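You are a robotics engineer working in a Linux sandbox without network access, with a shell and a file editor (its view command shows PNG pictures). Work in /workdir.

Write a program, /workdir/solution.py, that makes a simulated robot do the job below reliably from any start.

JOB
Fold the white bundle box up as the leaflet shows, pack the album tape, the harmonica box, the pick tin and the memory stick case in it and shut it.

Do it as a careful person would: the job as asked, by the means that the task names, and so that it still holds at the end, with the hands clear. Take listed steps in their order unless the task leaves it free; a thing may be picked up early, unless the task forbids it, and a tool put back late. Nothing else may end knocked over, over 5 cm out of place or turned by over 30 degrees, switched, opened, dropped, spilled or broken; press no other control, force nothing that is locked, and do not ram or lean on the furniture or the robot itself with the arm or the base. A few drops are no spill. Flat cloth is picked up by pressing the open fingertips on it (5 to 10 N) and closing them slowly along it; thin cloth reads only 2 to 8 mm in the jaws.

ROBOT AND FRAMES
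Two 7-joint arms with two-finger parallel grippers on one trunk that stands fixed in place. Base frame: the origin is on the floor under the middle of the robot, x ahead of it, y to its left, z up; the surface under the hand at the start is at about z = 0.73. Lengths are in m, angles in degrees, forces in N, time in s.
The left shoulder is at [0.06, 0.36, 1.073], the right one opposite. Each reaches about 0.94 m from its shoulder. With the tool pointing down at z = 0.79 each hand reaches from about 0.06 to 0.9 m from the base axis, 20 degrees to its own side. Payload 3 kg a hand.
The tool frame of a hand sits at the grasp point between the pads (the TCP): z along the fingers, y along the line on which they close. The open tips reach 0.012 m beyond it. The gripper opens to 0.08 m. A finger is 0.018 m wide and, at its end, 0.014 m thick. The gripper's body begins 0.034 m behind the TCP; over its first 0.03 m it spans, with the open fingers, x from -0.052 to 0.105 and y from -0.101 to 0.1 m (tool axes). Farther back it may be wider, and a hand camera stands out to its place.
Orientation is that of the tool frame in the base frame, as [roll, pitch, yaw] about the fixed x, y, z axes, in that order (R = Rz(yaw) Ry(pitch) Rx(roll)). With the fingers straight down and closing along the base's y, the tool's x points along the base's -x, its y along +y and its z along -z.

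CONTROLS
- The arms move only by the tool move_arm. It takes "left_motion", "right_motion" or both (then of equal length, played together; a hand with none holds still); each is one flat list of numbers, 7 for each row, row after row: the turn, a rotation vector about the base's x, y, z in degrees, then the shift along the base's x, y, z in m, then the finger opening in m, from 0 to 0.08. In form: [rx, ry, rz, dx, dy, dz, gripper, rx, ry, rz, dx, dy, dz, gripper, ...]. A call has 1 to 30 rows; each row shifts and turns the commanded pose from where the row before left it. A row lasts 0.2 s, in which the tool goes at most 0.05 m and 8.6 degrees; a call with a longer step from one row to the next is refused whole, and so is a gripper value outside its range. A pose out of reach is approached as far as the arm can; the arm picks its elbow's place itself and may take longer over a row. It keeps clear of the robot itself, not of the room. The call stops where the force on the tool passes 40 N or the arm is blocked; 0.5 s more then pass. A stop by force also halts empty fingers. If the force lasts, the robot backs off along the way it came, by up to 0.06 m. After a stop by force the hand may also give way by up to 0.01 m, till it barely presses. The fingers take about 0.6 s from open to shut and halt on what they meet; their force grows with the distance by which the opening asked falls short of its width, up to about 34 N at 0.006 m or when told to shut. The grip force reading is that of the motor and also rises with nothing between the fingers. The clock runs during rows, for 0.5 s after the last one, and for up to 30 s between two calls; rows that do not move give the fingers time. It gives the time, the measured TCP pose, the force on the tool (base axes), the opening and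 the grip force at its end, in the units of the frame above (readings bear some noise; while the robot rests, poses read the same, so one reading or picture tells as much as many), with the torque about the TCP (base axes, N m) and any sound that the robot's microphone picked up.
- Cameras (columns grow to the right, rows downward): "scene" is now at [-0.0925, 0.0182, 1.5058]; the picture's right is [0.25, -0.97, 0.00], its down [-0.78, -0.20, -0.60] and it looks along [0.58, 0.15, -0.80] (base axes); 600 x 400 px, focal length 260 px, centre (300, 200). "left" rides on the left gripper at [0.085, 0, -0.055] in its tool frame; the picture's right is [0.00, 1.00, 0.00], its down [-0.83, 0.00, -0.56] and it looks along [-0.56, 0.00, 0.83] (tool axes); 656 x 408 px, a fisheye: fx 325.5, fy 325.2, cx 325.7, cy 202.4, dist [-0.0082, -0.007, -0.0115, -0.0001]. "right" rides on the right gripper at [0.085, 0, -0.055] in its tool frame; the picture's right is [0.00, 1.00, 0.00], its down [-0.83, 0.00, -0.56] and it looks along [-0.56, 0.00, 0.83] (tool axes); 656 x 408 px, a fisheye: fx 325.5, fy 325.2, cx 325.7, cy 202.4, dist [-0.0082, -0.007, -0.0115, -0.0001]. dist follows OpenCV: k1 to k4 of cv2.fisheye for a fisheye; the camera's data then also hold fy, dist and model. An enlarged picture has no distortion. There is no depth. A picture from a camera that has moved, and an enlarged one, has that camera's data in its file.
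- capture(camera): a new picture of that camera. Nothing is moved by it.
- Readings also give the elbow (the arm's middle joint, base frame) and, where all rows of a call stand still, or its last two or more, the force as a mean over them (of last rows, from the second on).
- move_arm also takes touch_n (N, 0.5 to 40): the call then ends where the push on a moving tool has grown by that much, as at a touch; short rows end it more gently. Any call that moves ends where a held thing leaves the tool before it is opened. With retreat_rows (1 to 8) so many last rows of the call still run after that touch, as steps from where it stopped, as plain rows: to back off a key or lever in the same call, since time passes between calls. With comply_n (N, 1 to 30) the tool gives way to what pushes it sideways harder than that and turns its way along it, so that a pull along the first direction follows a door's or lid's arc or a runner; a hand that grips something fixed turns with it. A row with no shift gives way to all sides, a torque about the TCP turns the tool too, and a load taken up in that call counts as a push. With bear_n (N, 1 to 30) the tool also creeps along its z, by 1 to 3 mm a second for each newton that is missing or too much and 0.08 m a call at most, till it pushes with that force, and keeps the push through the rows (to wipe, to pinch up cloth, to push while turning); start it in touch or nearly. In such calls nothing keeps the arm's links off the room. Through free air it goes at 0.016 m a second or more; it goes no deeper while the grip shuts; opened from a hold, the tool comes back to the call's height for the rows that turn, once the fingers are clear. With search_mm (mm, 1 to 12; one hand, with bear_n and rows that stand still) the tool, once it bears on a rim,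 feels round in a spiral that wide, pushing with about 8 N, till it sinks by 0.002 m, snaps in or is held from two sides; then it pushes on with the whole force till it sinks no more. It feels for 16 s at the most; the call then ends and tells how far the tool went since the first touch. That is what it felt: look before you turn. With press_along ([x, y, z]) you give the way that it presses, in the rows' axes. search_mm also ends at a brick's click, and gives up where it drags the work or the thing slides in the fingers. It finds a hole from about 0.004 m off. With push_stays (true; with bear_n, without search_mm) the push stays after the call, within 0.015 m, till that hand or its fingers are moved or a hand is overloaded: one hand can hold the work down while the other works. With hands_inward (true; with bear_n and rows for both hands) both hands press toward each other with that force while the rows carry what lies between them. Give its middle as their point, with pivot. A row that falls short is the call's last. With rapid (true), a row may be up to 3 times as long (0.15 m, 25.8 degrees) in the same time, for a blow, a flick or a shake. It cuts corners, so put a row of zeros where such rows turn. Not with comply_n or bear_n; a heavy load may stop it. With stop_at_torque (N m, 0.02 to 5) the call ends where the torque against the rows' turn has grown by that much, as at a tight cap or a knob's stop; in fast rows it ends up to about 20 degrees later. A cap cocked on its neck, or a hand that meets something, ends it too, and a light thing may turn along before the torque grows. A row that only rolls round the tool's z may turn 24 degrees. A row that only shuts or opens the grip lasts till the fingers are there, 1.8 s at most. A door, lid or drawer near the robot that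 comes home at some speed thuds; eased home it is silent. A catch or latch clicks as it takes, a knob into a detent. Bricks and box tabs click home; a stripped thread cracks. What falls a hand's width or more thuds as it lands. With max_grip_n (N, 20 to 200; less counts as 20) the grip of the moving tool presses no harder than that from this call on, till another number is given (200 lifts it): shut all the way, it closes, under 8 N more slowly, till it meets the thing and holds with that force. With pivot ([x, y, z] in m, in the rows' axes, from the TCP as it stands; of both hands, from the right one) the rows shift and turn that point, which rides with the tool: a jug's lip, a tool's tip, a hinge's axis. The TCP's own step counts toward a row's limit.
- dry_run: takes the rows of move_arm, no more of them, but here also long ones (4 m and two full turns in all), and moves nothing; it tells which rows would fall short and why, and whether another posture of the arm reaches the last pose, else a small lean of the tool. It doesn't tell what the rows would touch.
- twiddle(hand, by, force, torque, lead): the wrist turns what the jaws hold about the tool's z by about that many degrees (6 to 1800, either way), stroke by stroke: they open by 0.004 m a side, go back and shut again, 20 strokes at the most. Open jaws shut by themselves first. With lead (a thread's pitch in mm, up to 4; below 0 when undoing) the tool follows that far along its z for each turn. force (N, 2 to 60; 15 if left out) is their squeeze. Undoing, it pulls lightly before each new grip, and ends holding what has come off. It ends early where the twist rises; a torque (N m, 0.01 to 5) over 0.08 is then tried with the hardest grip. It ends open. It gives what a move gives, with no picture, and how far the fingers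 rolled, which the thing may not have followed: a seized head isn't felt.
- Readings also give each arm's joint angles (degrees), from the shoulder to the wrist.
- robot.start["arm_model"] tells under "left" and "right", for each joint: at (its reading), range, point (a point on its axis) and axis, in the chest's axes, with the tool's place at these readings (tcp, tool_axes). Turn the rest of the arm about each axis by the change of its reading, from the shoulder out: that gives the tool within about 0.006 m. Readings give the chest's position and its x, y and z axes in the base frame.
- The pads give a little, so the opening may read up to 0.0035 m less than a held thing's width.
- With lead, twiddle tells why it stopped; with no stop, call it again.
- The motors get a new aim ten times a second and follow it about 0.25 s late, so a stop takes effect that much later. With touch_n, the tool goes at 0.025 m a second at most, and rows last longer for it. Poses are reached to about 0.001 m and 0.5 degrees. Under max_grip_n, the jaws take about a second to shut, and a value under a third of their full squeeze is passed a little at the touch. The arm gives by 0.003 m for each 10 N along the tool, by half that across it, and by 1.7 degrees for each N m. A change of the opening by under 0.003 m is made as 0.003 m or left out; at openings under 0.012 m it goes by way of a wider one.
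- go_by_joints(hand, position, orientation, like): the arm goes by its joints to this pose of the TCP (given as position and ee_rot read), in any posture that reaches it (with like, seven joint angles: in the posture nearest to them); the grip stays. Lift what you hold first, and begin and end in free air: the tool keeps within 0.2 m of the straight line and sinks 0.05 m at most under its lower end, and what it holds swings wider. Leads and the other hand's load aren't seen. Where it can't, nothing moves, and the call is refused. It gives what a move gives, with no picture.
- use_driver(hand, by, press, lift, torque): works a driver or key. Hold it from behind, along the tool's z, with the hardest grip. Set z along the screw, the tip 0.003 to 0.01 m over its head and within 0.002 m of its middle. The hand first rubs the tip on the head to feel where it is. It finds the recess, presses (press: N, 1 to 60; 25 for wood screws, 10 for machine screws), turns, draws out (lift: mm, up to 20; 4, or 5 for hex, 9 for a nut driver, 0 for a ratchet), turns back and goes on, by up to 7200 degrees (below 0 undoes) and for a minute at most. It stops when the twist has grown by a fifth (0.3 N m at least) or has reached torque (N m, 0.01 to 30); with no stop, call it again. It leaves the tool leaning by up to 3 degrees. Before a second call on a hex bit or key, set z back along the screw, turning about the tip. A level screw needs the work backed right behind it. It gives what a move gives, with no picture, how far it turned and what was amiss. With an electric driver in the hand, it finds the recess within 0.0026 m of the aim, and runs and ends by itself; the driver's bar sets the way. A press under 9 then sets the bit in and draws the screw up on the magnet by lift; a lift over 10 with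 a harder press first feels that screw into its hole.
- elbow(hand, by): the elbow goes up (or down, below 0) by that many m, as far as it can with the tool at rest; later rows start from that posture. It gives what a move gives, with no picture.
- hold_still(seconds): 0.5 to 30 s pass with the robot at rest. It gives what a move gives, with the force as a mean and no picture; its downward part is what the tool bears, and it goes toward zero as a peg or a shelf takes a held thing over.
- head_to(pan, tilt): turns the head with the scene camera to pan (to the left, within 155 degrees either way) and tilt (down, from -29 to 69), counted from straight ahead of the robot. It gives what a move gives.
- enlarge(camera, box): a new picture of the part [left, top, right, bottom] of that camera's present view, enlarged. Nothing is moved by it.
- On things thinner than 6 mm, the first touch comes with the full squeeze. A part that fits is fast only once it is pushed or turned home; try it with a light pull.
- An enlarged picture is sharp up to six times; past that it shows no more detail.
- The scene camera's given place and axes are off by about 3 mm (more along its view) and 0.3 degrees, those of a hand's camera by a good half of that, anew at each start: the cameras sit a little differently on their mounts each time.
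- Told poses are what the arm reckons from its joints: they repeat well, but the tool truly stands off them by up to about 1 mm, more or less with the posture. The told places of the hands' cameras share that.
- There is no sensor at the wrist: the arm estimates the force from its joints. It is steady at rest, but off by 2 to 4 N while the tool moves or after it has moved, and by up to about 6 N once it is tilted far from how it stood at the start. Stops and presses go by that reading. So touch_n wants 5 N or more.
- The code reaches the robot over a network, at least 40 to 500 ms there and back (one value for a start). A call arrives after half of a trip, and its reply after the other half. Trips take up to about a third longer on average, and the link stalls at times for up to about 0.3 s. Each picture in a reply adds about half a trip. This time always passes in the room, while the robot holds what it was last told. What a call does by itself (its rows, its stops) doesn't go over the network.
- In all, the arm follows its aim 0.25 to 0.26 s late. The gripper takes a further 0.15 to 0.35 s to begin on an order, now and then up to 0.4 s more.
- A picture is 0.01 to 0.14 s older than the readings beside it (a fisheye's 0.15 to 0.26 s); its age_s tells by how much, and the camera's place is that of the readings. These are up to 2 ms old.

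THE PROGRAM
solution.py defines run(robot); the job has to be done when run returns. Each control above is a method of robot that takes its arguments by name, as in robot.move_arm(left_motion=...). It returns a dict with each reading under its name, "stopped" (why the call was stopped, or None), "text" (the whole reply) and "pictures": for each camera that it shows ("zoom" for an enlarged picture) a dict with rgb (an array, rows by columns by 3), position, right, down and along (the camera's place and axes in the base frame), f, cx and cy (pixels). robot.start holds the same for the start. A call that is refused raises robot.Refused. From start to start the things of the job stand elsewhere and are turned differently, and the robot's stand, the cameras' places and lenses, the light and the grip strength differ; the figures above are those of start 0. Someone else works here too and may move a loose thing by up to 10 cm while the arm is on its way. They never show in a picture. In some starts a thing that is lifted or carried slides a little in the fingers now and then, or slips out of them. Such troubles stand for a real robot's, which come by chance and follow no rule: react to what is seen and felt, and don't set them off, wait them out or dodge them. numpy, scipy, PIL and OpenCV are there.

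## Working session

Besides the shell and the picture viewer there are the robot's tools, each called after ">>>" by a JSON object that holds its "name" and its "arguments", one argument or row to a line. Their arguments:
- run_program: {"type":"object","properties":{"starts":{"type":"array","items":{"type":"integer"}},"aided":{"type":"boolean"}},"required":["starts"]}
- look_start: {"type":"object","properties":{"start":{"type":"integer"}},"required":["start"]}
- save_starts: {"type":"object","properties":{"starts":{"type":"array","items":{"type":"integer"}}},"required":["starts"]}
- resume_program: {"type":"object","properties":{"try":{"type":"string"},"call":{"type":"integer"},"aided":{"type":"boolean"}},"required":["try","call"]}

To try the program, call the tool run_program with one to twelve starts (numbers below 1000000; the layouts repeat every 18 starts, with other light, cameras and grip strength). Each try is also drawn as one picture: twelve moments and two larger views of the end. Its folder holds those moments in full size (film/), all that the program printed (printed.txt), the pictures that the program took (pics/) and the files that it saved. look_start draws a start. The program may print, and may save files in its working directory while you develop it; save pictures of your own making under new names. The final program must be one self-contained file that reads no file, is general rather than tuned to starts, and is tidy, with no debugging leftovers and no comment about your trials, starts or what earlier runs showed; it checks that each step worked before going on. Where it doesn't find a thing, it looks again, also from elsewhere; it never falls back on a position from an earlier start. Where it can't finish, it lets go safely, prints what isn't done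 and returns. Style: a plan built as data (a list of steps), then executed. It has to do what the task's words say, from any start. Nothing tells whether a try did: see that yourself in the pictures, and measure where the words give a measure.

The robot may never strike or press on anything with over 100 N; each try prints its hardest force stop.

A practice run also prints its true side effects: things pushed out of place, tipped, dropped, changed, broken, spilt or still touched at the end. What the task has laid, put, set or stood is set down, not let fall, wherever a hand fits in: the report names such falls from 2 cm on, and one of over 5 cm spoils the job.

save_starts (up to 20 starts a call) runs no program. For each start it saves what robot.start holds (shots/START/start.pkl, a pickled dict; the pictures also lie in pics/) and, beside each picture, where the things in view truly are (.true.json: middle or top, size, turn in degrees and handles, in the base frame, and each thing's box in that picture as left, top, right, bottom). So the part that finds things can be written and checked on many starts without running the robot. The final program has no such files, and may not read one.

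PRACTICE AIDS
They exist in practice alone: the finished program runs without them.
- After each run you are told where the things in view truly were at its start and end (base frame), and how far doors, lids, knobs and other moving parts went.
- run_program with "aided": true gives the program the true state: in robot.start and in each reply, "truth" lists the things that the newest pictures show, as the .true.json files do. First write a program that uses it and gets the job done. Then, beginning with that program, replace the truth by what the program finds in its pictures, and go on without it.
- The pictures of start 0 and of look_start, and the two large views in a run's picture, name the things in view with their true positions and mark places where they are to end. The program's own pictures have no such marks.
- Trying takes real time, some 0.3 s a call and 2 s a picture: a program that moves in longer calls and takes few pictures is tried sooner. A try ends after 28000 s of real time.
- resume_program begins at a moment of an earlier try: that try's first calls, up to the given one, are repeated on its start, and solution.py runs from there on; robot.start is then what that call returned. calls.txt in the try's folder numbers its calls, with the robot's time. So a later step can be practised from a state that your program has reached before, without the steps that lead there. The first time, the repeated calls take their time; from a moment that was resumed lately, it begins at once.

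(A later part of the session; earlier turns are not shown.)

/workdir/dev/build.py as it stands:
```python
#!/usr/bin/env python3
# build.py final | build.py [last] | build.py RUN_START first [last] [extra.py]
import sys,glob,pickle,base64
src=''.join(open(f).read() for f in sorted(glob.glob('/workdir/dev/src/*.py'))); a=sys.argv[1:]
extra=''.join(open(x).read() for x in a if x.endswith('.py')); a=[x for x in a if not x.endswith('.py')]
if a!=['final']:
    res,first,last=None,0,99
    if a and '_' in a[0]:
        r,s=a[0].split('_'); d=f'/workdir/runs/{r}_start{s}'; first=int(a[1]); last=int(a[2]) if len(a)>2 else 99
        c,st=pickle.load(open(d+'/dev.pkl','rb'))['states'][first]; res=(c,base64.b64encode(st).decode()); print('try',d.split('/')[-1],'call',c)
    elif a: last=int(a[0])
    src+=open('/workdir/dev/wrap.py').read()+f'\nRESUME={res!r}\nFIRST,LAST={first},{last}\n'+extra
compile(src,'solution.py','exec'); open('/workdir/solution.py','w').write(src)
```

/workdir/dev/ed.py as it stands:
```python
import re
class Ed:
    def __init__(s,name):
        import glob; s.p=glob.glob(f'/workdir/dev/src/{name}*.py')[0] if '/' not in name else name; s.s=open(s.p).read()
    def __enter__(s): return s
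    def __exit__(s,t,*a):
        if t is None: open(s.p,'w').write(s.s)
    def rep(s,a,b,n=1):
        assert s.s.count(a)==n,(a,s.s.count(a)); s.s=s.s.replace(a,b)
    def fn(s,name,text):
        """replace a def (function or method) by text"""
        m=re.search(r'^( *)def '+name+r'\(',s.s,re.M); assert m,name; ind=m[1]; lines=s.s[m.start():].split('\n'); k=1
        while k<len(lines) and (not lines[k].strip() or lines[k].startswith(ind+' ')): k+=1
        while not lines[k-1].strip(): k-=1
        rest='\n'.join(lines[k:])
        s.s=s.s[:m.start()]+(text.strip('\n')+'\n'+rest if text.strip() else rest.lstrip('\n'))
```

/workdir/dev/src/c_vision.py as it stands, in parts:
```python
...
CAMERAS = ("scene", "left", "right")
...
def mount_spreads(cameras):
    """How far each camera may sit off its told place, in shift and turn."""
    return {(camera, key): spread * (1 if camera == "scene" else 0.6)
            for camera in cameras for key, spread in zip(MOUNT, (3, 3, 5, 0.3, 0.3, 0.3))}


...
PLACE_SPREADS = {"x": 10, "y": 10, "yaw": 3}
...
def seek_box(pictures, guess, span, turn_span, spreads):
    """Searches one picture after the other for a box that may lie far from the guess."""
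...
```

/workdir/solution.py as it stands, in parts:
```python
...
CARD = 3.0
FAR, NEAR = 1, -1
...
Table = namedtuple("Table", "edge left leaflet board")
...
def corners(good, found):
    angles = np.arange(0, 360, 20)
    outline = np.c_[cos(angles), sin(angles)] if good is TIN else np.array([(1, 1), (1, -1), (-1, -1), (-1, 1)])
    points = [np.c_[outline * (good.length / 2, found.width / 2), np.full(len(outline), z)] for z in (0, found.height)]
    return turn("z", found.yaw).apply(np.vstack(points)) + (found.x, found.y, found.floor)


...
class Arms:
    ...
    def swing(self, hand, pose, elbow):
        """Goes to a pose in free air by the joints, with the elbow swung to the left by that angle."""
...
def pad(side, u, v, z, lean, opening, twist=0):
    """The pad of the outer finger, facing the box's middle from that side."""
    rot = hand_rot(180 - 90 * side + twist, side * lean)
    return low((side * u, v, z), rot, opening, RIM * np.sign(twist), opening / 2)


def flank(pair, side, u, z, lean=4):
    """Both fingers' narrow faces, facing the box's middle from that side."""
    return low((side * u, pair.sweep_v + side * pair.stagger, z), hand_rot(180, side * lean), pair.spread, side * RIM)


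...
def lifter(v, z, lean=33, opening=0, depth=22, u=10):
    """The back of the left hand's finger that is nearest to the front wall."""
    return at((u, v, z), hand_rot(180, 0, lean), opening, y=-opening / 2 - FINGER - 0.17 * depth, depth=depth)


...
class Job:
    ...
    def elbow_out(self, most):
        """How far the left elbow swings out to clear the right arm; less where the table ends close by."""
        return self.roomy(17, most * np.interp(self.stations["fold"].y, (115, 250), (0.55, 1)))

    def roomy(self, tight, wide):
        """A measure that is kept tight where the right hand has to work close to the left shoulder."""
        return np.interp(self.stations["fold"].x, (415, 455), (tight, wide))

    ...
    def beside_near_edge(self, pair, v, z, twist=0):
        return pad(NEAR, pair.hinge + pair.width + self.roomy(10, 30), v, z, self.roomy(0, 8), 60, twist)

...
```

```bash
cd /workdir/dev; export OMP_NUM_THREADS=1; python3 - <<'E'
from ed import Ed
with Ed('g_') as e:
    e.rep('"""Finds the blank, if need be with the head turned and the hands elsewhere, and then the table and the goods."""','"""Finds the blank, if need be with the head turned and the hands elsewhere; then the table and the goods."""')
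    e.rep('''            fit = seek_box(pictures, {"x": 520, "y": 150, "yaw": 0}, 200, 60, {**PLACE_SPREADS, **mount_spreads(CAMERAS)})''',
'''            spreads = {**PLACE_SPREADS, **mount_spreads(CAMERAS)}
            fit = seek_box(pictures, {"x": 520, "y": 150, "yaw": 0}, 200, 60, spreads)''')
    e.rep('''        self.arms.swing("left", pad(FAR, pair.hinge + pair.width + 13, pair.bite_v, 85, 3.5, 76), self.elbow_out(pair.elbow))''',
'''        edge = pair.hinge + pair.width
        self.arms.swing("left", pad(FAR, edge + 13, pair.bite_v, 85, 3.5, 76), self.elbow_out(pair.elbow))''')
    e.rep('''                       [self.beside_near_edge(pair, pair.sweep_v - 70, 45), flank(pair, NEAR, edge + 6, 45, self.roomy(0, 6))])''',
'''                       [self.beside_near_edge(pair, pair.sweep_v - 70, 45),
                        flank(pair, NEAR, edge + 6, 45, self.roomy(0, 6))])''')
    e.rep('"""Squeezes the double wall. Rolling the hand lifts the tabs over the floor; the palm seats them in their slots."""','"""Squeezes the double wall. Rolling the hand lifts the tabs over the floor; the palm then seats them."""')
    e.rep('''lifter(295, 150), lifter(295, 200, 15)], step=25)''','''lifter(295, 150), lifter(295, 200, 15)],
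                  step=25)''')
    e.rep('''        around = corners(good._replace(length=good.length + 30), found._replace(width=found.width + 30, floor=0, height=0))''',
'''        around = corners(good._replace(length=good.length + 30),
                         found._replace(width=found.width + 30, floor=0, height=0))''')
    e.rep('''        self.goods[good], self.grip = self.goods[good]._replace(x=x, y=y, yaw=self.arms.place.yaw + good.camera, floor=CARD), None''',
'''        self.goods[good] = self.goods[good]._replace(x=x, y=y, yaw=self.arms.place.yaw + good.camera, floor=CARD)
        self.grip = None''')
with Ed('d_') as e:
    e.rep('"edge left leaflet board"','"edge leaflet board"')
    e.rep('''    Gives the x of the near edge, the y of the left end, the x of the leaflet's foot and the y
    at which the board of goods ends.
''','''    Gives the x of the near edge, the x of the leaflet's foot and the y at which the board of goods ends.
''')
    e.rep("Table(xs[0], ys[-1], leaflet,","Table(xs[0], leaflet,")
E
grep -n "Table(\|table\.left" src/*.py sim.py | cut -c1-140; python3 build.py final; awk 'length>120' ../solution.py | wc -l; cat src/c_vision.py | sed -n '1,100p'
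```

```text
src/d_table.py:25:    return Table(xs[0], leaflet, y[beside].max(initial=ys[0]))
sim.py:70:        t,b,_=LAY[s.robot.i]; s.adopt(dict(zip(('x','y','yaw'),b))); s.stations=stations(Table(*t)); T=s.robot.T; s.white=dict(rig
0

# ---------------------------------------------------------------- seeing

CAMERAS = ("scene", "left", "right")
MOUNT = ("right", "down", "along", "pitch", "pan", "roll")


def mount_spreads(cameras):
    """How far each camera may sit off its told place, in shift and turn."""
    return {(camera, key): spread * (1 if camera == "scene" else 0.6)
            for camera in cameras for key, spread in zip(MOUNT, (3, 3, 5, 0.3, 0.3, 0.3))}


class Picture:
    """A white-balanced picture with its camera. A state may correct the camera's mount."""

    def __init__(self, camera, data, white=None):
        self.camera, self.data = camera, data
        rgb = np.asarray(data["rgb"], np.float32)
        if white is None:
            darkest, brightest = rgb.min(2), rgb.max(2)
            usable = (brightest < 250) & (darkest > 0.55 * brightest)
            white = rgb[usable & (darkest >= np.percentile(darkest[usable], 85))].mean(0)
        self.white, self.rgb = white, rgb * np.float32(200 / white)

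    def hide_fingers(self, opening):
        """Blacks out the part of a hand camera's picture that the fingers take up."""
        outline = np.array([(0, 282), (58, 282), (140, 410), (0, 410)]) + (1.4 * opening - 2, 0)
        for sign in (1, -1):
            cv2.fillConvexPoly(self.rgb, np.int32(outline * (sign, 1) + (self.data["cx"], 0)), 0)

    def mount(self, state):
        error = np.array([state.get((self.camera, key), 0.0) for key in MOUNT])
        axes = np.array([self.data[key] for key in MOUNT[:3]])
        eye = 1000 * np.array(self.data["position"]) - (0, 0, TABLE_Z) + error[:3] @ axes
        return eye, cv2.Rodrigues(np.radians(error[3:]))[0] @ axes

    def pixels(self, points, state):
        eye, axes = self.mount(state)
        local, data = (points - eye) @ axes.T, self.data
        if data.get("model") == "fisheye":
            radius = np.hypot(local[..., 0], local[..., 1]) + 1e-9
            angle = np.minimum(np.arctan2(radius, local[..., 2]), 1.3)
            scale = angle * np.polyval([*data["dist"][::-1], 1], angle ** 2) / radius
        else:
            scale = 1 / np.maximum(local[..., 2], 1e-3)
        focal = np.array([data["f"], data.get("fy", data["f"])])
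        return local[..., :2] * scale[..., None] * focal + (data["cx"] - 0.5, data["cy"] - 0.5)

    def colours(self, pixels):
        """Colours at the pixels; black outside the picture."""
        flat = pixels.astype(np.float32).reshape(len(pixels), -1, 2)
        return cv2.remap(self.rgb, flat, None, cv2.INTER_LINEAR).reshape(*pixels.shape[:-1], 3)


def greenness(rgb):
    return (rgb[..., 1] - np.maximum(rgb[..., 0], rgb[..., 2] - 4)) / (rgb.sum(-1) + 20)


def brownness(rgb):
    return (rgb[..., 0] - rgb[..., 2]) / (rgb.sum(-1) + 20)


def is_table(rgb):
    return greenness(rgb) > 0.04


def is_card(rgb):
    return (rgb.min(-1) > 100) & (np.ptp(rgb, axis=-1) < 0.2 * rgb.max(-1))


def visible_marks(picture, state):
    """The marks that lie on the box's outline and those on cut edges that face the camera.

    Gives for each its number, its offset across the card and the way out of the box or edge.
    """
    placed = placed_panels(state)
    points, along, outward, up, cut = edge_marks(placed)
    eye = picture.mount(state)[0]
    view = unit(points - eye)
    across = unit(np.cross(along, view))
    outline = []
    for face in (1, -1):
        out = across * np.sign(dot(across, outward + face * up))[:, None]
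        rim = points + face * up * CARD / 2
        index = np.flatnonzero(dot(view, outward) * dot(view, face * up) < 0)
        for gap in (1.5, 6):
            index = index[np.isinf(first_hits(placed, eye, rim[index] + gap * out[index]))]
        outline.append((index, np.full(len(index), face * CARD / 2), out[index]))
    index = np.flatnonzero(cut & (dot(view, outward) < -0.5))
    index = index[first_hits(placed, eye, points[index] + outward[index]) > 1]
    return [np.concatenate(part) for part in zip(*outline)], (index, np.zeros(len(index)), across[index])


def mark_places(marks, index, offset):
    return marks[0][index] + offset[:, None] * marks[3][index]


def find_outline(profiles, _, allowed):
    """The step from card to table on each profile, and whether there is a clear one."""
```

```bash
cd /workdir/dev; export OMP_NUM_THREADS=1; sed -i 's/stations(Table(\*t))/stations(Table(t[0],t[2],t[3]))/' sim.py; python3 build.py final; cp ../solution.py final_v1.py; tail -5 ../solution.py
```

```text
    for number, stage in enumerate(PLAN):
        if not perform(job, stage):
            print("Not done: " + "; ".join(rest.what for rest in PLAN[number:]))
            return
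    print("The box is folded, packed and shut.")
```

>>> {"name": "run_program", "arguments": {
  "starts": [109,112,115,116,118,120,110,113,111,114]
}}

```text
start 109: the program ran to its end; ended at 669 s after 333 calls; force stops 0; side effects: none; picture: runs/119_start109/film.png
truly, at the start (base frame, m): white bundle box middle [0.454, 0.217, 0.731], turned 16.0 degrees; album tape middle [0.547, -0.147, 0.773], turned -92.0 degrees; white bundle box inside top [0.453, 0.219, 0.733], turned 16.0 degrees; harmonica box middle [0.457, -0.144, 0.751], turned -92.0 degrees; pick tin middle [0.374, -0.091, 0.748], turned -92.0 degrees; memory stick case middle [0.371, -0.186, 0.747], turned -92.0 degrees; white bundle box right side middle [0.58, 0.254, 0.731], turned to 0.0 degrees (shut 90.0, open 0.0); white bundle box back wall middle [0.422, 0.325, 0.731], turned to -0.0 degrees (shut 90.0, open 0.0); white bundle box front wall middle [0.485, 0.109, 0.731], turned to -0.0 degrees (shut 90.0, open 0.0); white bundle box right back ear middle [0.549, 0.361, 0.731], turned to 0.0 degrees (shut 90.0, open 0.0); white bundle box right front ear middle [0.612, 0.146, 0.731], turned to -0.0 degrees (shut 90.0, open 0.0); white bundle box wall top middle [0.493, 0.081, 0.731], turned to -0.0 degrees (shut 90.0, open 0.0); white bundle box left side middle [0.327, 0.18, 0.731], turned to 0.0 degrees (shut 90.0, open 0.0); white bundle box inner wall middle [0.501, 0.054, 0.731], turned to -0.0 degrees (shut 90.0, open 0.0); white bundle box left back ear middle [0.296, 0.287, 0.731], turned to 0.0 degrees (shut 90.0, open 0.0); box leaflet middle [0.773, 0.246, 0.863], turned -92.0 degrees
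truly, at the end (base frame, m): white bundle box wall top middle [0.525, -0.006, 0.783], turned to 88.4 degrees (shut 90.0, open 0.0); white bundle box lid middle [0.517, 0.084, 0.781], turned to 93.6 degrees (shut 90.0, open 0.0); white bundle box back wall middle [0.51, 0.165, 0.757], turned to 87.7 degrees (shut 90.0, open 0.0); white bundle box front wall middle [0.525, -0.009, 0.757], turned to 89.4 degrees (shut 90.0, open 0.0); white bundle box inner wall middle [0.524, -0.002, 0.758], turned to 90.8 degrees (shut 90.0, open 0.0); white bundle box lid flap middle [0.524, 0.002, 0.758], turned to 86.2 degrees (shut 90.0, open 0.0); white bundle box left back ear middle [0.432, 0.154, 0.757], turned to 89.4 degrees (shut 90.0, open 0.0); bundle goods board middle [0.452, -0.143, 0.742], turned -92.0 degrees; white bundle box left front ear middle [0.447, -0.012, 0.757], turned to 89.6 degrees (shut 90.0, open 0.0); white bundle box left lid wing middle [0.417, 0.073, 0.761], turned to 93.5 degrees (shut 90.0, open 0.0); white bundle box left side middle [0.411, 0.068, 0.757], turned to 89.5 degrees (shut 90.0, open 0.0); white bundle box right side middle [0.624, 0.087, 0.757], turned to 89.5 degrees (shut 90.0, open 0.0); box leaflet middle [0.773, 0.246, 0.863], turned -92.0 degrees
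truly, parts that move: white bundle box right side turns from 90 (shut) to 0 (open) degrees: 0 at the start, 0 to 137.3 on the way, 89.5 at the end; white bundle box back wall turns from 90 (shut) to 0 (open) degrees: -0 at the start, -0.1 to 90.5 on the way, 87.7 at the end; white bundle box front wall turns from 90 (shut) to 0 (open) degrees: -0 at the start, -0.1 to 91.1 on the way, 89.4 at the end; white bundle box right back ear turns from 90 (shut) to 0 (open) degrees: 0 at the start, -4.1 to 164 on the way, 89.6 at the end; white bundle box right front ear turns from 90 (shut) to 0 (open) degrees: -0 at the start, -4 to 172 on the way, 89.6 at the end; white bundle box wall top turns from 90 (shut) to 0 (open) degrees: -0 at the start, -0 to 98.1 on the way, 88.4 at the end; white bundle box left side turns from 90 (shut) to 0 (open) degrees: 0 at the start, 0 to 142.6 on the way, 89.5 at the end; white bundle box inner wall turns from 90 (shut) to 0 (open) degrees: -0 at the start, -0 to 111 on the way, 90.8 at the end
The box is folded, packed and shut.

start 112: the program ran to its end; ended at 771 s after 403 calls; force stops 1, the hardest at 41 N; side effects: none; picture: runs/119_start112/film.png
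truly, at the start (base frame, m): white bundle box middle [0.462, 0.224, 0.731], turned 17.0 degrees; album tape middle [0.536, -0.065, 0.773], turned -78.0 degrees; white bundle box inside top [0.461, 0.226, 0.733], turned 17.0 degrees; harmonica box middle [0.448, -0.083, 0.751], turned -78.0 degrees; pick tin middle [0.354, -0.051, 0.748], turned -78.0 degrees; memory stick case middle [0.373, -0.144, 0.747], turned -78.0 degrees; box leaflet middle [0.741, 0.329, 0.863], turned -90.0 degrees; white bundle box right side middle [0.588, 0.264, 0.731], turned to 0.0 degrees (shut 90.0, open 0.0); white bundle box right back ear middle [0.554, 0.37, 0.731], turned to 0.0 degrees (shut 90.0, open 0.0); white bundle box back wall middle [0.428, 0.331, 0.731], turned to -0.0 degrees (shut 90.0, open 0.0); white bundle box right front ear middle [0.621, 0.156, 0.731], turned to -0.0 degrees (shut 90.0, open 0.0); white bundle box right lid wing middle [0.511, 0.473, 0.731], turned to 0.0 degrees (shut 90.0, open 0.0); white bundle box front wall middle [0.495, 0.117, 0.731], turned to -0.0 degrees (shut 90.0, open 0.0); white bundle box lid middle [0.396, 0.433, 0.731], turned to 0.0 degrees (shut 90.0, open 0.0); white bundle box wall top middle [0.504, 0.089, 0.731], turned to -0.0 degrees (shut 90.0, open 0.0); bundle goods board middle [0.443, -0.084, 0.742], turned -78.0 degrees
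truly, at the end (base frame, m): white bundle box middle [0.512, 0.139, 0.731], turned 7.0 degrees; white bundle box inside top [0.512, 0.14, 0.733], turned 7.0 degrees; white bundle box wall top middle [0.522, 0.056, 0.783], turned to 88.8 degrees (shut 90.0, open 0.0); white bundle box front wall middle [0.523, 0.052, 0.757], turned to 89.4 degrees (shut 90.0, open 0.0); white bundle box inner wall middle [0.522, 0.059, 0.758], turned to 90.4 degrees (shut 90.0, open 0.0); white bundle box left front ear middle [0.446, 0.046, 0.757], turned to 89.6 degrees (shut 90.0, open 0.0); white bundle box lid flap middle [0.521, 0.064, 0.755], turned to 85.4 degrees (shut 90.0, open 0.0); white bundle box lid middle [0.512, 0.146, 0.779], turned to 94.4 degrees (shut 90.0, open 0.0); bundle goods board middle [0.443, -0.084, 0.742], turned -78.0 degrees; white bundle box left lid wing middle [0.415, 0.131, 0.76], turned to 101.8 degrees (shut 90.0, open 0.0); white bundle box left side middle [0.407, 0.126, 0.757], turned to 90.0 degrees (shut 90.0, open 0.0); box leaflet middle [0.741, 0.329, 0.863], turned -90.0 degrees; white bundle box right side middle [0.618, 0.151, 0.757], turned to 89.6 degrees (shut 90.0, open 0.0); white bundle box left back ear middle [0.425, 0.212, 0.757], turned to 89.5 degrees (shut 90.0, open 0.0); white bundle box back wall middle [0.502, 0.226, 0.757], turned to 87.7 degrees (shut 90.0, open 0.0)
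truly, parts that move: white bundle box right side turns from 90 (shut) to 0 (open) degrees: 0 at the start, 0 to 139.4 on the way, 89.6 at the end; white bundle box right back ear turns from 90 (shut) to 0 (open) degrees: 0 at the start, -7.2 to 163.1 on the way, 89.6 at the end; white bundle box back wall turns from 90 (shut) to 0 (open) degrees: -0 at the start, -0.1 to 90.5 on the way, 87.7 at the end; white bundle box right front ear turns from 90 (shut) to 0 (open) degrees: -0 at the start, -7 to 172 on the way, 89.6 at the end; white bundle box right lid wing turns from 90 (shut) to 0 (open) degrees: 0 at the start, 0 to 170.2 on the way, 99.8 at the end; white bundle box front wall turns from 90 (shut) to 0 (open) degrees: -0 at the start, -0.1 to 91.1 on the way, 89.4 at the end; white bundle box lid turns from 90 (shut) to 0 (open) degrees: 0 at the start, -0.7 to 94.4 on the way, 94.4 at the end; white bundle box wall top turns from 90 (shut) to 0 (open) degrees: -0 at the start, -0 to 97.4 on the way, 88.8 at the end
start the near side's crease: the card has sprung back
raise the near wing: the card has sprung back
raise the near wing: the card has sprung back
pack the album tape: stopped in row 10 (right hand): the force on the tool changed by as much as was asked; the commanded pose now lies on the row's line, as far along as the tool got
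The box is folded, packed and shut.

start 115: the program ran to its end; ended at 465 s after 197 calls; force stops 0; side effects: none; picture: runs/119_start115/film.png
truly, at the start (base frame, m): white bundle box middle [0.458, 0.266, 0.731], turned -11.0 degrees; album tape middle [0.531, -0.107, 0.773], turned -95.0 degrees; white bundle box inside top [0.458, 0.268, 0.733], turned -11.0 degrees; harmonica box middle [0.441, -0.098, 0.751], turned -95.0 degrees; pick tin middle [0.361, -0.041, 0.748], turned -95.0 degrees; memory stick case middle [0.352, -0.135, 0.747], turned -95.0 degrees; bundle goods board middle [0.436, -0.098, 0.742], turned -95.0 degrees; box leaflet middle [0.748, 0.263, 0.863], turned -91.0 degrees; white bundle box right side middle [0.587, 0.242, 0.731], turned to 0.0 degrees (shut 90.0, open 0.0); white bundle box right back ear middle [0.608, 0.351, 0.731], turned to 0.0 degrees (shut 90.0, open 0.0); white bundle box back wall middle [0.479, 0.377, 0.731], turned to -0.0 degrees (shut 90.0, open 0.0); white bundle box right front ear middle [0.566, 0.131, 0.731], turned to -0.0 degrees (shut 90.0, open 0.0); white bundle box front wall middle [0.437, 0.156, 0.731], turned to -0.0 degrees (shut 90.0, open 0.0); white bundle box wall top middle [0.431, 0.128, 0.731], turned to -0.0 degrees (shut 90.0, open 0.0); white bundle box right lid wing middle [0.619, 0.462, 0.731], turned to 0.0 degrees (shut 90.0, open 0.0); white bundle box lid middle [0.499, 0.482, 0.731], turned to 0.0 degrees (shut 90.0, open 0.0)
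truly, at the end (base frame, m): white bundle box middle [0.399, 0.26, 0.731], turned 1.0 degrees; album tape middle [0.531, -0.107, 0.773], turned -95.0 degrees; white bundle box inside top [0.399, 0.262, 0.733], turned 1.0 degrees; harmonica box middle [0.441, -0.098, 0.751], turned -95.0 degrees; pick tin middle [0.361, -0.041, 0.748], turned -95.0 degrees; memory stick case middle [0.352, -0.135, 0.747], turned -95.0 degrees; white bundle box wall top middle [0.401, 0.177, 0.783], turned to 88.8 degrees (shut 90.0, open 0.0); white bundle box right lid wing middle [0.516, 0.485, 0.732], turned to 0.1 degrees (shut 90.0, open 0.0); white bundle box right back ear middle [0.475, 0.346, 0.757], turned to 87.7 degrees (shut 90.0, open 0.0); white bundle box left side middle [0.267, 0.258, 0.733], turned to 4.3 degrees (shut 90.0, open 0.0); white bundle box inner wall middle [0.401, 0.181, 0.758], turned to 90.4 degrees (shut 90.0, open 0.0); white bundle box front wall middle [0.401, 0.174, 0.757], turned to 89.4 degrees (shut 90.0, open 0.0); white bundle box left front ear middle [0.269, 0.145, 0.733], turned to 0.0 degrees (shut 90.0, open 0.0); white bundle box lid middle [0.395, 0.48, 0.732], turned to -0.1 degrees (shut 90.0, open 0.0); white bundle box back wall middle [0.397, 0.373, 0.732], turned to 0.1 degrees (shut 90.0, open 0.0); white bundle box left back ear middle [0.265, 0.37, 0.734], turned to 1.3 degrees (shut 90.0, open 0.0)
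truly, parts that move: white bundle box right side turns from 90 (shut) to 0 (open) degrees: 0 at the start, 0 to 136.1 on the way, 90 at the end; white bundle box right back ear turns from 90 (shut) to 0 (open) degrees: 0 at the start, -2.4 to 162.7 on the way, 87.7 at the end; white bundle box back wall turns from 90 (shut) to 0 (open) degrees: -0 at the start, -0 to 4.1 on the way, 0.1 at the end; white bundle box right front ear turns from 90 (shut) to 0 (open) degrees: -0 at the start, -2.4 to 171.7 on the way, 89.6 at the end; white bundle box front wall turns from 90 (shut) to 0 (open) degrees: -0 at the start, -0.1 to 91.2 on the way, 89.4 at the end; white bundle box wall top turns from 90 (shut) to 0 (open) degrees: -0 at the start, -2.4 to 98.8 on the way, 88.8 at the end; white bundle box right lid wing turns from 90 (shut) to 0 (open) degrees: 0 at the start, 0 to 0.2 on the way, 0.1 at the end; white bundle box lid turns from 90 (shut) to 0 (open) degrees: 0 at the start, -0.2 to 0 on the way, -0.1 at the end
raise the near side: the card has sprung back
fold the lid's wings: the near side is not between the fingers
fold the lid's wings: the near side is not between the fingers
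fold the lid's wings: the near side is not between the fingers
fold the lid's wings: the near side is not between the fingers
Not done: fold the lid's wings; fold the lid's flap and raise the back wall; pack the album tape; pack the harmonica box; pack the pick tin; pack the memory stick case; shut the lid

start 116: the program ran to its end; ended at 596 s after 336 calls; force stops 0; side effects: none; picture: runs/119_start116/film.png
truly, at the start (base frame, m): white bundle box middle [0.561, 0.267, 0.731], turned -2.0 degrees; album tape middle [0.572, -0.175, 0.773], turned -173.0 degrees; white bundle box inside top [0.562, 0.269, 0.733], turned -2.0 degrees; harmonica box middle [0.561, -0.085, 0.751], turned -173.0 degrees; pick tin middle [0.599, 0.005, 0.748], turned -173.0 degrees; memory stick case middle [0.505, -0.007, 0.747], turned -173.0 degrees; bundle goods board middle [0.56, -0.08, 0.742], turned -173.0 degrees; white bundle box front wall middle [0.558, 0.155, 0.731], turned to -0.0 degrees (shut 90.0, open 0.0); white bundle box left side middle [0.429, 0.271, 0.731], turned to 0.0 degrees (shut 90.0, open 0.0); white bundle box wall top middle [0.557, 0.126, 0.731], turned to -0.0 degrees (shut 90.0, open 0.0); white bundle box back wall middle [0.565, 0.379, 0.731], turned to -0.0 degrees (shut 90.0, open 0.0); white bundle box right side middle [0.694, 0.263, 0.731], turned to 0.0 degrees (shut 90.0, open 0.0); white bundle box left front ear middle [0.426, 0.158, 0.731], turned to -0.0 degrees (shut 90.0, open 0.0); white bundle box inner wall middle [0.556, 0.097, 0.731], turned to -0.0 degrees (shut 90.0, open 0.0); white bundle box right front ear middle [0.69, 0.15, 0.731], turned to -0.0 degrees (shut 90.0, open 0.0); white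 bundle box left back ear middle [0.433, 0.383, 0.731], turned to 0.0 degrees (shut 90.0, open 0.0)
truly, at the end (base frame, m): white bundle box wall top middle [0.524, 0.1, 0.783], turned to 80.4 degrees (shut 90.0, open 0.0); white bundle box lid middle [0.517, 0.19, 0.78], turned to 94.1 degrees (shut 90.0, open 0.0); white bundle box back wall middle [0.51, 0.27, 0.757], turned to 87.7 degrees (shut 90.0, open 0.0); white bundle box front wall middle [0.525, 0.097, 0.757], turned to 89.5 degrees (shut 90.0, open 0.0); white bundle box inner wall middle [0.524, 0.104, 0.759], turned to 98.7 degrees (shut 90.0, open 0.0); white bundle box left back ear middle [0.433, 0.26, 0.757], turned to 89.5 degrees (shut 90.0, open 0.0); white bundle box lid flap middle [0.524, 0.108, 0.756], turned to 85.7 degrees (shut 90.0, open 0.0); bundle goods board middle [0.56, -0.08, 0.742], turned -173.0 degrees; white bundle box left front ear middle [0.448, 0.094, 0.757], turned to 89.6 degrees (shut 90.0, open 0.0); white bundle box left lid wing middle [0.415, 0.179, 0.76], turned to 90.4 degrees (shut 90.0, open 0.0); white bundle box left side middle [0.411, 0.174, 0.757], turned to 90.2 degrees (shut 90.0, open 0.0); white bundle box right side middle [0.624, 0.192, 0.757], turned to 89.5 degrees (shut 90.0, open 0.0); box leaflet middle [0.879, 0.3, 0.863], turned -89.0 degrees
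truly, parts that move: white bundle box front wall turns from 90 (shut) to 0 (open) degrees: -0 at the start, -0.1 to 91.1 on the way, 89.5 at the end; white bundle box left side turns from 90 (shut) to 0 (open) degrees: 0 at the start, -0.1 to 141.7 on the way, 90.2 at the end; white bundle box wall top turns from 90 (shut) to 0 (open) degrees: -0 at the start, -0 to 86.5 on the way, 80.4 at the end; white bundle box back wall turns from 90 (shut) to 0 (open) degrees: -0 at the start, -0.2 to 90.5 on the way, 87.7 at the end; white bundle box right side turns from 90 (shut) to 0 (open) degrees: 0 at the start, 0 to 135.5 on the way, 89.5 at the end; white bundle box left front ear turns from 90 (shut) to 0 (open) degrees: -0 at the start, -11.9 to 172 on the way, 89.6 at the end; white bundle box inner wall turns from 90 (shut) to 0 (open) degrees: -0 at the start, -0 to 114.4 on the way, 98.7 at the end; white bundle box right front ear turns from 90 (shut) to 0 (open) degrees: -0 at the start, -1.5 to 170.2 on the way, 89.6 at the end
The box is folded, packed and shut.

start 118: the program ran to its end; ended at 629 s after 334 calls; force stops 0; side effects: none; picture: runs/119_start118/film.png
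truly, at the start (base frame, m): white bundle box middle [0.561, 0.186, 0.731], turned 27.0 degrees; album tape middle [0.685, -0.1, 0.773], turned -74.0 degrees; white bundle box inside top [0.56, 0.188, 0.733], turned 27.0 degrees; harmonica box middle [0.599, -0.124, 0.751], turned -74.0 degrees; pick tin middle [0.503, -0.099, 0.748], turned -74.0 degrees; memory stick case middle [0.529, -0.19, 0.747], turned -74.0 degrees; white bundle box back wall middle [0.509, 0.286, 0.731], turned to -0.0 degrees (shut 90.0, open 0.0); bundle goods board middle [0.594, -0.125, 0.742], turned -74.0 degrees; white bundle box right side middle [0.678, 0.247, 0.731], turned to 0.0 degrees (shut 90.0, open 0.0); white bundle box right back ear middle [0.627, 0.346, 0.731], turned to 0.0 degrees (shut 90.0, open 0.0); white bundle box left side middle [0.444, 0.126, 0.731], turned to 0.0 degrees (shut 90.0, open 0.0); white bundle box front wall middle [0.613, 0.087, 0.731], turned to -0.0 degrees (shut 90.0, open 0.0); white bundle box left back ear middle [0.392, 0.225, 0.731], turned to 0.0 degrees (shut 90.0, open 0.0); white bundle box lid middle [0.46, 0.381, 0.731], turned to -0.0 degrees (shut 90.0, open 0.0); white bundle box wall top middle [0.626, 0.061, 0.731], turned to -0.0 degrees (shut 90.0, open 0.0); white bundle box right front ear middle [0.73, 0.147, 0.731], turned to -0.0 degrees (shut 90.0, open 0.0)
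truly, at the end (base frame, m): white bundle box middle [0.542, 0.143, 0.731], turned 6.0 degrees; white bundle box wall top middle [0.551, 0.06, 0.783], turned to 88.3 degrees (shut 90.0, open 0.0); white bundle box lid middle [0.541, 0.15, 0.781], turned to 93.2 degrees (shut 90.0, open 0.0); white bundle box back wall middle [0.532, 0.23, 0.757], turned to 87.6 degrees (shut 90.0, open 0.0); white bundle box front wall middle [0.551, 0.056, 0.757], turned to 89.4 degrees (shut 90.0, open 0.0); white bundle box inner wall middle [0.551, 0.063, 0.758], turned to 90.9 degrees (shut 90.0, open 0.0); white bundle box lid flap middle [0.55, 0.068, 0.759], turned to 86.5 degrees (shut 90.0, open 0.0); white bundle box left back ear middle [0.455, 0.217, 0.757], turned to 89.5 degrees (shut 90.0, open 0.0); bundle goods board middle [0.594, -0.125, 0.742], turned -74.0 degrees; white bundle box left front ear middle [0.474, 0.051, 0.757], turned to 89.6 degrees (shut 90.0, open 0.0); white bundle box left lid wing middle [0.44, 0.135, 0.761], turned to 91.7 degrees (shut 90.0, open 0.0); white bundle box left side middle [0.436, 0.131, 0.757], turned to 89.7 degrees (shut 90.0, open 0.0); white bundle box right side middle [0.648, 0.155, 0.757], turned to 89.4 degrees (shut 90.0, open 0.0); box leaflet middle [0.898, 0.269, 0.863], turned -95.0 degrees
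truly, parts that move: white bundle box back wall turns from 90 (shut) to 0 (open) degrees: -0 at the start, -0.1 to 90.5 on the way, 87.6 at the end; white bundle box right side turns from 90 (shut) to 0 (open) degrees: 0 at the start, 0 to 136.2 on the way, 89.4 at the end; white bundle box right back ear turns from 90 (shut) to 0 (open) degrees: 0 at the start, -2.6 to 162.7 on the way, 89.6 at the end; white bundle box left side turns from 90 (shut) to 0 (open) degrees: 0 at the start, 0 to 142.2 on the way, 89.7 at the end; white bundle box front wall turns from 90 (shut) to 0 (open) degrees: -0 at the start, -0.1 to 91 on the way, 89.4 at the end; white bundle box left back ear turns from 90 (shut) to 0 (open) degrees: 0 at the start, -13.2 to 160.2 on the way, 89.5 at the end; white bundle box lid turns from 90 (shut) to 0 (open) degrees: -0 at the start, -0.7 to 93.2 on the way, 93.2 at the end; white bundle box wall top turns from 90 (shut) to 0 (open) degrees: -0 at the start, -0 to 97.4 on the way, 88.3 at the end
The box is folded, packed and shut.

start 120: the program ran to its end; ended at 644 s after 336 calls; force stops 0; side effects: none; picture: runs/119_start120/film.png
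truly, at the start (base frame, m): white bundle box middle [0.576, 0.251, 0.731], turned 30.0 degrees; album tape middle [0.553, -0.226, 0.773], turned -174.0 degrees; white bundle box inside top [0.575, 0.253, 0.733], turned 30.0 degrees; harmonica box middle [0.543, -0.136, 0.751], turned -174.0 degrees; pick tin middle [0.585, -0.047, 0.748], turned -174.0 degrees; memory stick case middle [0.49, -0.056, 0.747], turned -174.0 degrees; bundle goods board middle [0.543, -0.131, 0.742], turned -174.0 degrees; white bundle box left side middle [0.461, 0.185, 0.731], turned to 0.0 degrees (shut 90.0, open 0.0); white bundle box back wall middle [0.52, 0.348, 0.731], turned to -0.0 degrees (shut 90.0, open 0.0); white bundle box left back ear middle [0.406, 0.282, 0.731], turned to 0.0 degrees (shut 90.0, open 0.0); white bundle box front wall middle [0.632, 0.154, 0.731], turned to -0.0 degrees (shut 90.0, open 0.0); white bundle box left front ear middle [0.518, 0.088, 0.731], turned to -0.0 degrees (shut 90.0, open 0.0); white bundle box wall top middle [0.646, 0.129, 0.731], turned to -0.0 degrees (shut 90.0, open 0.0); white bundle box inner wall middle [0.66, 0.104, 0.731], turned to -0.0 degrees (shut 90.0, open 0.0); white bundle box right side middle [0.69, 0.317, 0.731], turned to 0.0 degrees (shut 90.0, open 0.0); white bundle box lid middle [0.467, 0.441, 0.731], turned to -0.0 degrees (shut 90.0, open 0.0)
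truly, at the end (base frame, m): white bundle box middle [0.542, 0.157, 0.731], turned 5.0 degrees; white bundle box wall top middle [0.549, 0.074, 0.783], turned to 88.0 degrees (shut 90.0, open 0.0); white bundle box lid middle [0.541, 0.164, 0.78], turned to 94.3 degrees (shut 90.0, open 0.0); white bundle box back wall middle [0.534, 0.244, 0.757], turned to 87.7 degrees (shut 90.0, open 0.0); white bundle box front wall middle [0.549, 0.07, 0.757], turned to 89.4 degrees (shut 90.0, open 0.0); white bundle box inner wall middle [0.549, 0.078, 0.758], turned to 91.2 degrees (shut 90.0, open 0.0); white bundle box lid flap middle [0.548, 0.082, 0.756], turned to 85.5 degrees (shut 90.0, open 0.0); white bundle box left front ear middle [0.472, 0.067, 0.757], turned to 89.6 degrees (shut 90.0, open 0.0); bundle goods board middle [0.543, -0.131, 0.742], turned -174.0 degrees; white bundle box left lid wing middle [0.44, 0.152, 0.76], turned to 90.7 degrees (shut 90.0, open 0.0); white bundle box left side middle [0.436, 0.148, 0.757], turned to 90.5 degrees (shut 90.0, open 0.0); white bundle box right side middle [0.648, 0.166, 0.757], turned to 89.6 degrees (shut 90.0, open 0.0); box leaflet middle [0.871, 0.269, 0.863], turned -91.0 degrees
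truly, parts that move: white bundle box left side turns from 90 (shut) to 0 (open) degrees: 0 at the start, -0.2 to 143 on the way, 90.5 at the end; white bundle box back wall turns from 90 (shut) to 0 (open) degrees: -0 at the start, -0.1 to 90.5 on the way, 87.7 at the end; white bundle box left back ear turns from 90 (shut) to 0 (open) degrees: 0 at the start, -14.8 to 159.6 on the way, 89.5 at the end; white bundle box front wall turns from 90 (shut) to 0 (open) degrees: -0 at the start, -0.1 to 91 on the way, 89.4 at the end; white bundle box left front ear turns from 90 (shut) to 0 (open) degrees: -0 at the start, -14.6 to 172 on the way, 89.6 at the end; white bundle box wall top turns from 90 (shut) to 0 (open) degrees: -0 at the start, -3.4 to 98 on the way, 88 at the end; white bundle box inner wall turns from 90 (shut) to 0 (open) degrees: -0 at the start, -7.9 to 110.4 on the way, 91.2 at the end; white bundle box right side turns from 90 (shut) to 0 (open) degrees: 0 at the start, 0 to 136.3 on the way, 89.6 at the end
The box is folded, packed and shut.

start 110: the program ran to its end; ended at 824 s after 401 calls; force stops 1, the hardest at 40 N; side effects: none; picture: runs/119_start110/film.png
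truly, at the start (base frame, m): white bundle box middle [0.523, 0.122, 0.731], turned -2.0 degrees; album tape middle [0.591, -0.292, 0.773], turned -99.0 degrees; white bundle box inside top [0.523, 0.124, 0.733], turned -2.0 degrees; harmonica box middle [0.502, -0.277, 0.751], turned -99.0 degrees; pick tin middle [0.426, -0.214, 0.748], turned -99.0 degrees; memory stick case middle [0.411, -0.308, 0.747], turned -99.0 degrees; white bundle box front wall middle [0.519, 0.01, 0.731], turned to -0.0 degrees (shut 90.0, open 0.0); white bundle box wall top middle [0.518, -0.019, 0.731], turned to -0.0 degrees (shut 90.0, open 0.0); white bundle box left front ear middle [0.387, 0.014, 0.731], turned to -0.0 degrees (shut 90.0, open 0.0); white bundle box inner wall middle [0.517, -0.048, 0.731], turned to -0.0 degrees (shut 90.0, open 0.0); white bundle box left side middle [0.391, 0.127, 0.731], turned to 0.0 degrees (shut 90.0, open 0.0); bundle goods board middle [0.497, -0.276, 0.742], turned -99.0 degrees; white bundle box right front ear middle [0.651, 0.004, 0.731], turned to -0.0 degrees (shut 90.0, open 0.0); white bundle box back wall middle [0.528, 0.234, 0.731], turned to -0.0 degrees (shut 90.0, open 0.0); white bundle box right side middle [0.655, 0.117, 0.731], turned to 0.0 degrees (shut 90.0, open 0.0); white bundle box left back ear middle [0.396, 0.238, 0.731], turned to 0.0 degrees (shut 90.0, open 0.0)
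truly, at the end (base frame, m): white bundle box wall top middle [0.523, -0.124, 0.783], turned to 88.2 degrees (shut 90.0, open 0.0); white bundle box lid middle [0.514, -0.034, 0.78], turned to 93.8 degrees (shut 90.0, open 0.0); white bundle box back wall middle [0.506, 0.047, 0.757], turned to 87.7 degrees (shut 90.0, open 0.0); white bundle box front wall middle [0.523, -0.127, 0.757], turned to 89.4 degrees (shut 90.0, open 0.0); white bundle box inner wall middle [0.523, -0.12, 0.758], turned to 91.0 degrees (shut 90.0, open 0.0); bundle goods board middle [0.497, -0.276, 0.742], turned -99.0 degrees; white bundle box lid flap middle [0.522, -0.116, 0.757], turned to 86.0 degrees (shut 90.0, open 0.0); white bundle box left front ear middle [0.446, -0.131, 0.757], turned to 89.6 degrees (shut 90.0, open 0.0); white bundle box left lid wing middle [0.414, -0.047, 0.76], turned to 92.9 degrees (shut 90.0, open 0.0); white bundle box left side middle [0.409, -0.051, 0.757], turned to 90.4 degrees (shut 90.0, open 0.0); white bundle box right side middle [0.621, -0.03, 0.757], turned to 89.5 degrees (shut 90.0, open 0.0); box leaflet middle [0.817, 0.106, 0.863], turned -93.0 degrees
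truly, parts that move: white bundle box front wall turns from 90 (shut) to 0 (open) degrees: -0 at the start, -0.1 to 91 on the way, 89.4 at the end; white bundle box wall top turns from 90 (shut) to 0 (open) degrees: -0 at the start, -0 to 97.5 on the way, 88.2 at the end; white bundle box left front ear turns from 90 (shut) to 0 (open) degrees: -0 at the start, -11.3 to 172 on the way, 89.6 at the end; white bundle box inner wall turns from 90 (shut) to 0 (open) degrees: -0 at the start, -0 to 111.3 on the way, 91 at the end; white bundle box left side turns from 90 (shut) to 0 (open) degrees: 0 at the start, 0 to 141.4 on the way, 90.4 at the end; white bundle box right front ear turns from 90 (shut) to 0 (open) degrees: -0 at the start, -4.3 to 170.4 on the way, 89.6 at the end; white bundle box back wall turns from 90 (shut) to 0 (open) degrees: -0 at the start, -0.1 to 90.5 on the way, 87.7 at the end; white bundle box right side turns from 90 (shut) to 0 (open) degrees: 0 at the start, 0 to 137.5 on the way, 89.5 at the end
start the near side's crease: the card has sprung back
start the near side's crease: the card has sprung back
start the near side's crease: the card has sprung back
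raise the sides: could not start the near side's crease
The box is folded, packed and shut.

start 113: the program ran to its end; ended at 632 s after 333 calls; force stops 0; side effects: none; picture: runs/119_start113/film.png
truly, at the start (base frame, m): white bundle box middle [0.489, 0.069, 0.731], turned 6.0 degrees; album tape middle [0.409, -0.286, 0.773], turned 107.0 degrees; white bundle box inside top [0.489, 0.07, 0.733], turned 6.0 degrees; harmonica box middle [0.495, -0.26, 0.751], turned 107.0 degrees; pick tin middle [0.591, -0.283, 0.748], turned 107.0 degrees; memory stick case middle [0.564, -0.192, 0.747], turned 107.0 degrees; white bundle box front wall middle [0.501, -0.043, 0.731], turned to -0.0 degrees (shut 90.0, open 0.0); bundle goods board middle [0.5, -0.258, 0.742], turned 107.0 degrees; white bundle box wall top middle [0.505, -0.072, 0.731], turned to -0.0 degrees (shut 90.0, open 0.0); white bundle box left side middle [0.358, 0.054, 0.731], turned to 0.0 degrees (shut 90.0, open 0.0); white bundle box back wall middle [0.477, 0.18, 0.731], turned to -0.0 degrees (shut 90.0, open 0.0); white bundle box right side middle [0.62, 0.083, 0.731], turned to 0.0 degrees (shut 90.0, open 0.0); white bundle box inner wall middle [0.508, -0.1, 0.731], turned to -0.0 degrees (shut 90.0, open 0.0); white bundle box left front ear middle [0.37, -0.058, 0.731], turned to -0.0 degrees (shut 90.0, open 0.0); white bundle box right front ear middle [0.633, -0.029, 0.731], turned to -0.0 degrees (shut 90.0, open 0.0); white bundle box left back ear middle [0.346, 0.165, 0.731], turned to 0.0 degrees (shut 90.0, open 0.0)
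truly, at the end (base frame, m): white bundle box wall top middle [0.519, -0.086, 0.783], turned to 88.6 degrees (shut 90.0, open 0.0); white bundle box lid middle [0.511, 0.004, 0.781], turned to 93.4 degrees (shut 90.0, open 0.0); white bundle box back wall middle [0.503, 0.084, 0.757], turned to 87.6 degrees (shut 90.0, open 0.0); white bundle box front wall middle [0.52, -0.089, 0.757], turned to 89.4 degrees (shut 90.0, open 0.0); white bundle box inner wall middle [0.519, -0.082, 0.758], turned to 90.6 degrees (shut 90.0, open 0.0); white bundle box lid flap middle [0.519, -0.078, 0.758], turned to 86.3 degrees (shut 90.0, open 0.0); bundle goods board middle [0.5, -0.258, 0.742], turned 107.0 degrees; white bundle box left front ear middle [0.443, -0.093, 0.757], turned to 89.6 degrees (shut 90.0, open 0.0); white bundle box left lid wing middle [0.411, -0.008, 0.761], turned to 95.3 degrees (shut 90.0, open 0.0); white bundle box right side middle [0.618, 0.007, 0.757], turned to 89.4 degrees (shut 90.0, open 0.0); white bundle box left side middle [0.405, -0.013, 0.757], turned to 90.3 degrees (shut 90.0, open 0.0); box leaflet middle [0.803, 0.11, 0.863], turned -90.0 degrees
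truly, parts that move: white bundle box front wall turns from 90 (shut) to 0 (open) degrees: -0 at the start, -0.1 to 91 on the way, 89.4 at the end; white bundle box wall top turns from 90 (shut) to 0 (open) degrees: -0 at the start, -0 to 97.8 on the way, 88.6 at the end; white bundle box left side turns from 90 (shut) to 0 (open) degrees: 0 at the start, 0 to 141.7 on the way, 90.3 at the end; white bundle box back wall turns from 90 (shut) to 0 (open) degrees: -0 at the start, -0.4 to 90.5 on the way, 87.6 at the end; white bundle box right side turns from 90 (shut) to 0 (open) degrees: 0 at the start, 0 to 136.3 on the way, 89.4 at the end; white bundle box inner wall turns from 90 (shut) to 0 (open) degrees: -0 at the start, -0 to 111.4 on the way, 90.6 at the end; white bundle box left front ear turns from 90 (shut) to 0 (open) degrees: -0 at the start, -11.8 to 172 on the way, 89.6 at the end; white bundle box right front ear turns from 90 (shut) to 0 (open) degrees: -0 at the start, -2.6 to 171.9 on the way, 89.6 at the end
The box is folded, packed and shut.

start 111: the program ran to its end; ended at 714 s after 351 calls; force stops 0; side effects: none; picture: runs/119_start111/film.png
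truly, at the start (base frame, m): white bundle box middle [0.45, 0.168, 0.731], turned 13.0 degrees; album tape middle [0.596, -0.163, 0.773], turned -84.0 degrees; white bundle box inside top [0.449, 0.169, 0.733], turned 13.0 degrees; harmonica box middle [0.507, -0.172, 0.751], turned -84.0 degrees; pick tin middle [0.417, -0.131, 0.748], turned -84.0 degrees; memory stick case middle [0.427, -0.226, 0.747], turned -84.0 degrees; bundle goods board middle [0.502, -0.173, 0.742], turned -84.0 degrees; white bundle box right side middle [0.579, 0.197, 0.731], turned to 0.0 degrees (shut 90.0, open 0.0); white bundle box back wall middle [0.425, 0.277, 0.731], turned to -0.0 degrees (shut 90.0, open 0.0); white bundle box right back ear middle [0.554, 0.306, 0.731], turned to 0.0 degrees (shut 90.0, open 0.0); white bundle box front wall middle [0.474, 0.058, 0.731], turned to -0.0 degrees (shut 90.0, open 0.0); white bundle box right front ear middle [0.603, 0.087, 0.731], turned to -0.0 degrees (shut 90.0, open 0.0); white bundle box wall top middle [0.481, 0.03, 0.731], turned to -0.0 degrees (shut 90.0, open 0.0); white bundle box left side middle [0.321, 0.139, 0.731], turned to 0.0 degrees (shut 90.0, open 0.0); white bundle box lid middle [0.402, 0.382, 0.731], turned to -0.0 degrees (shut 90.0, open 0.0); white bundle box left back ear middle [0.297, 0.248, 0.731], turned to 0.0 degrees (shut 90.0, open 0.0)
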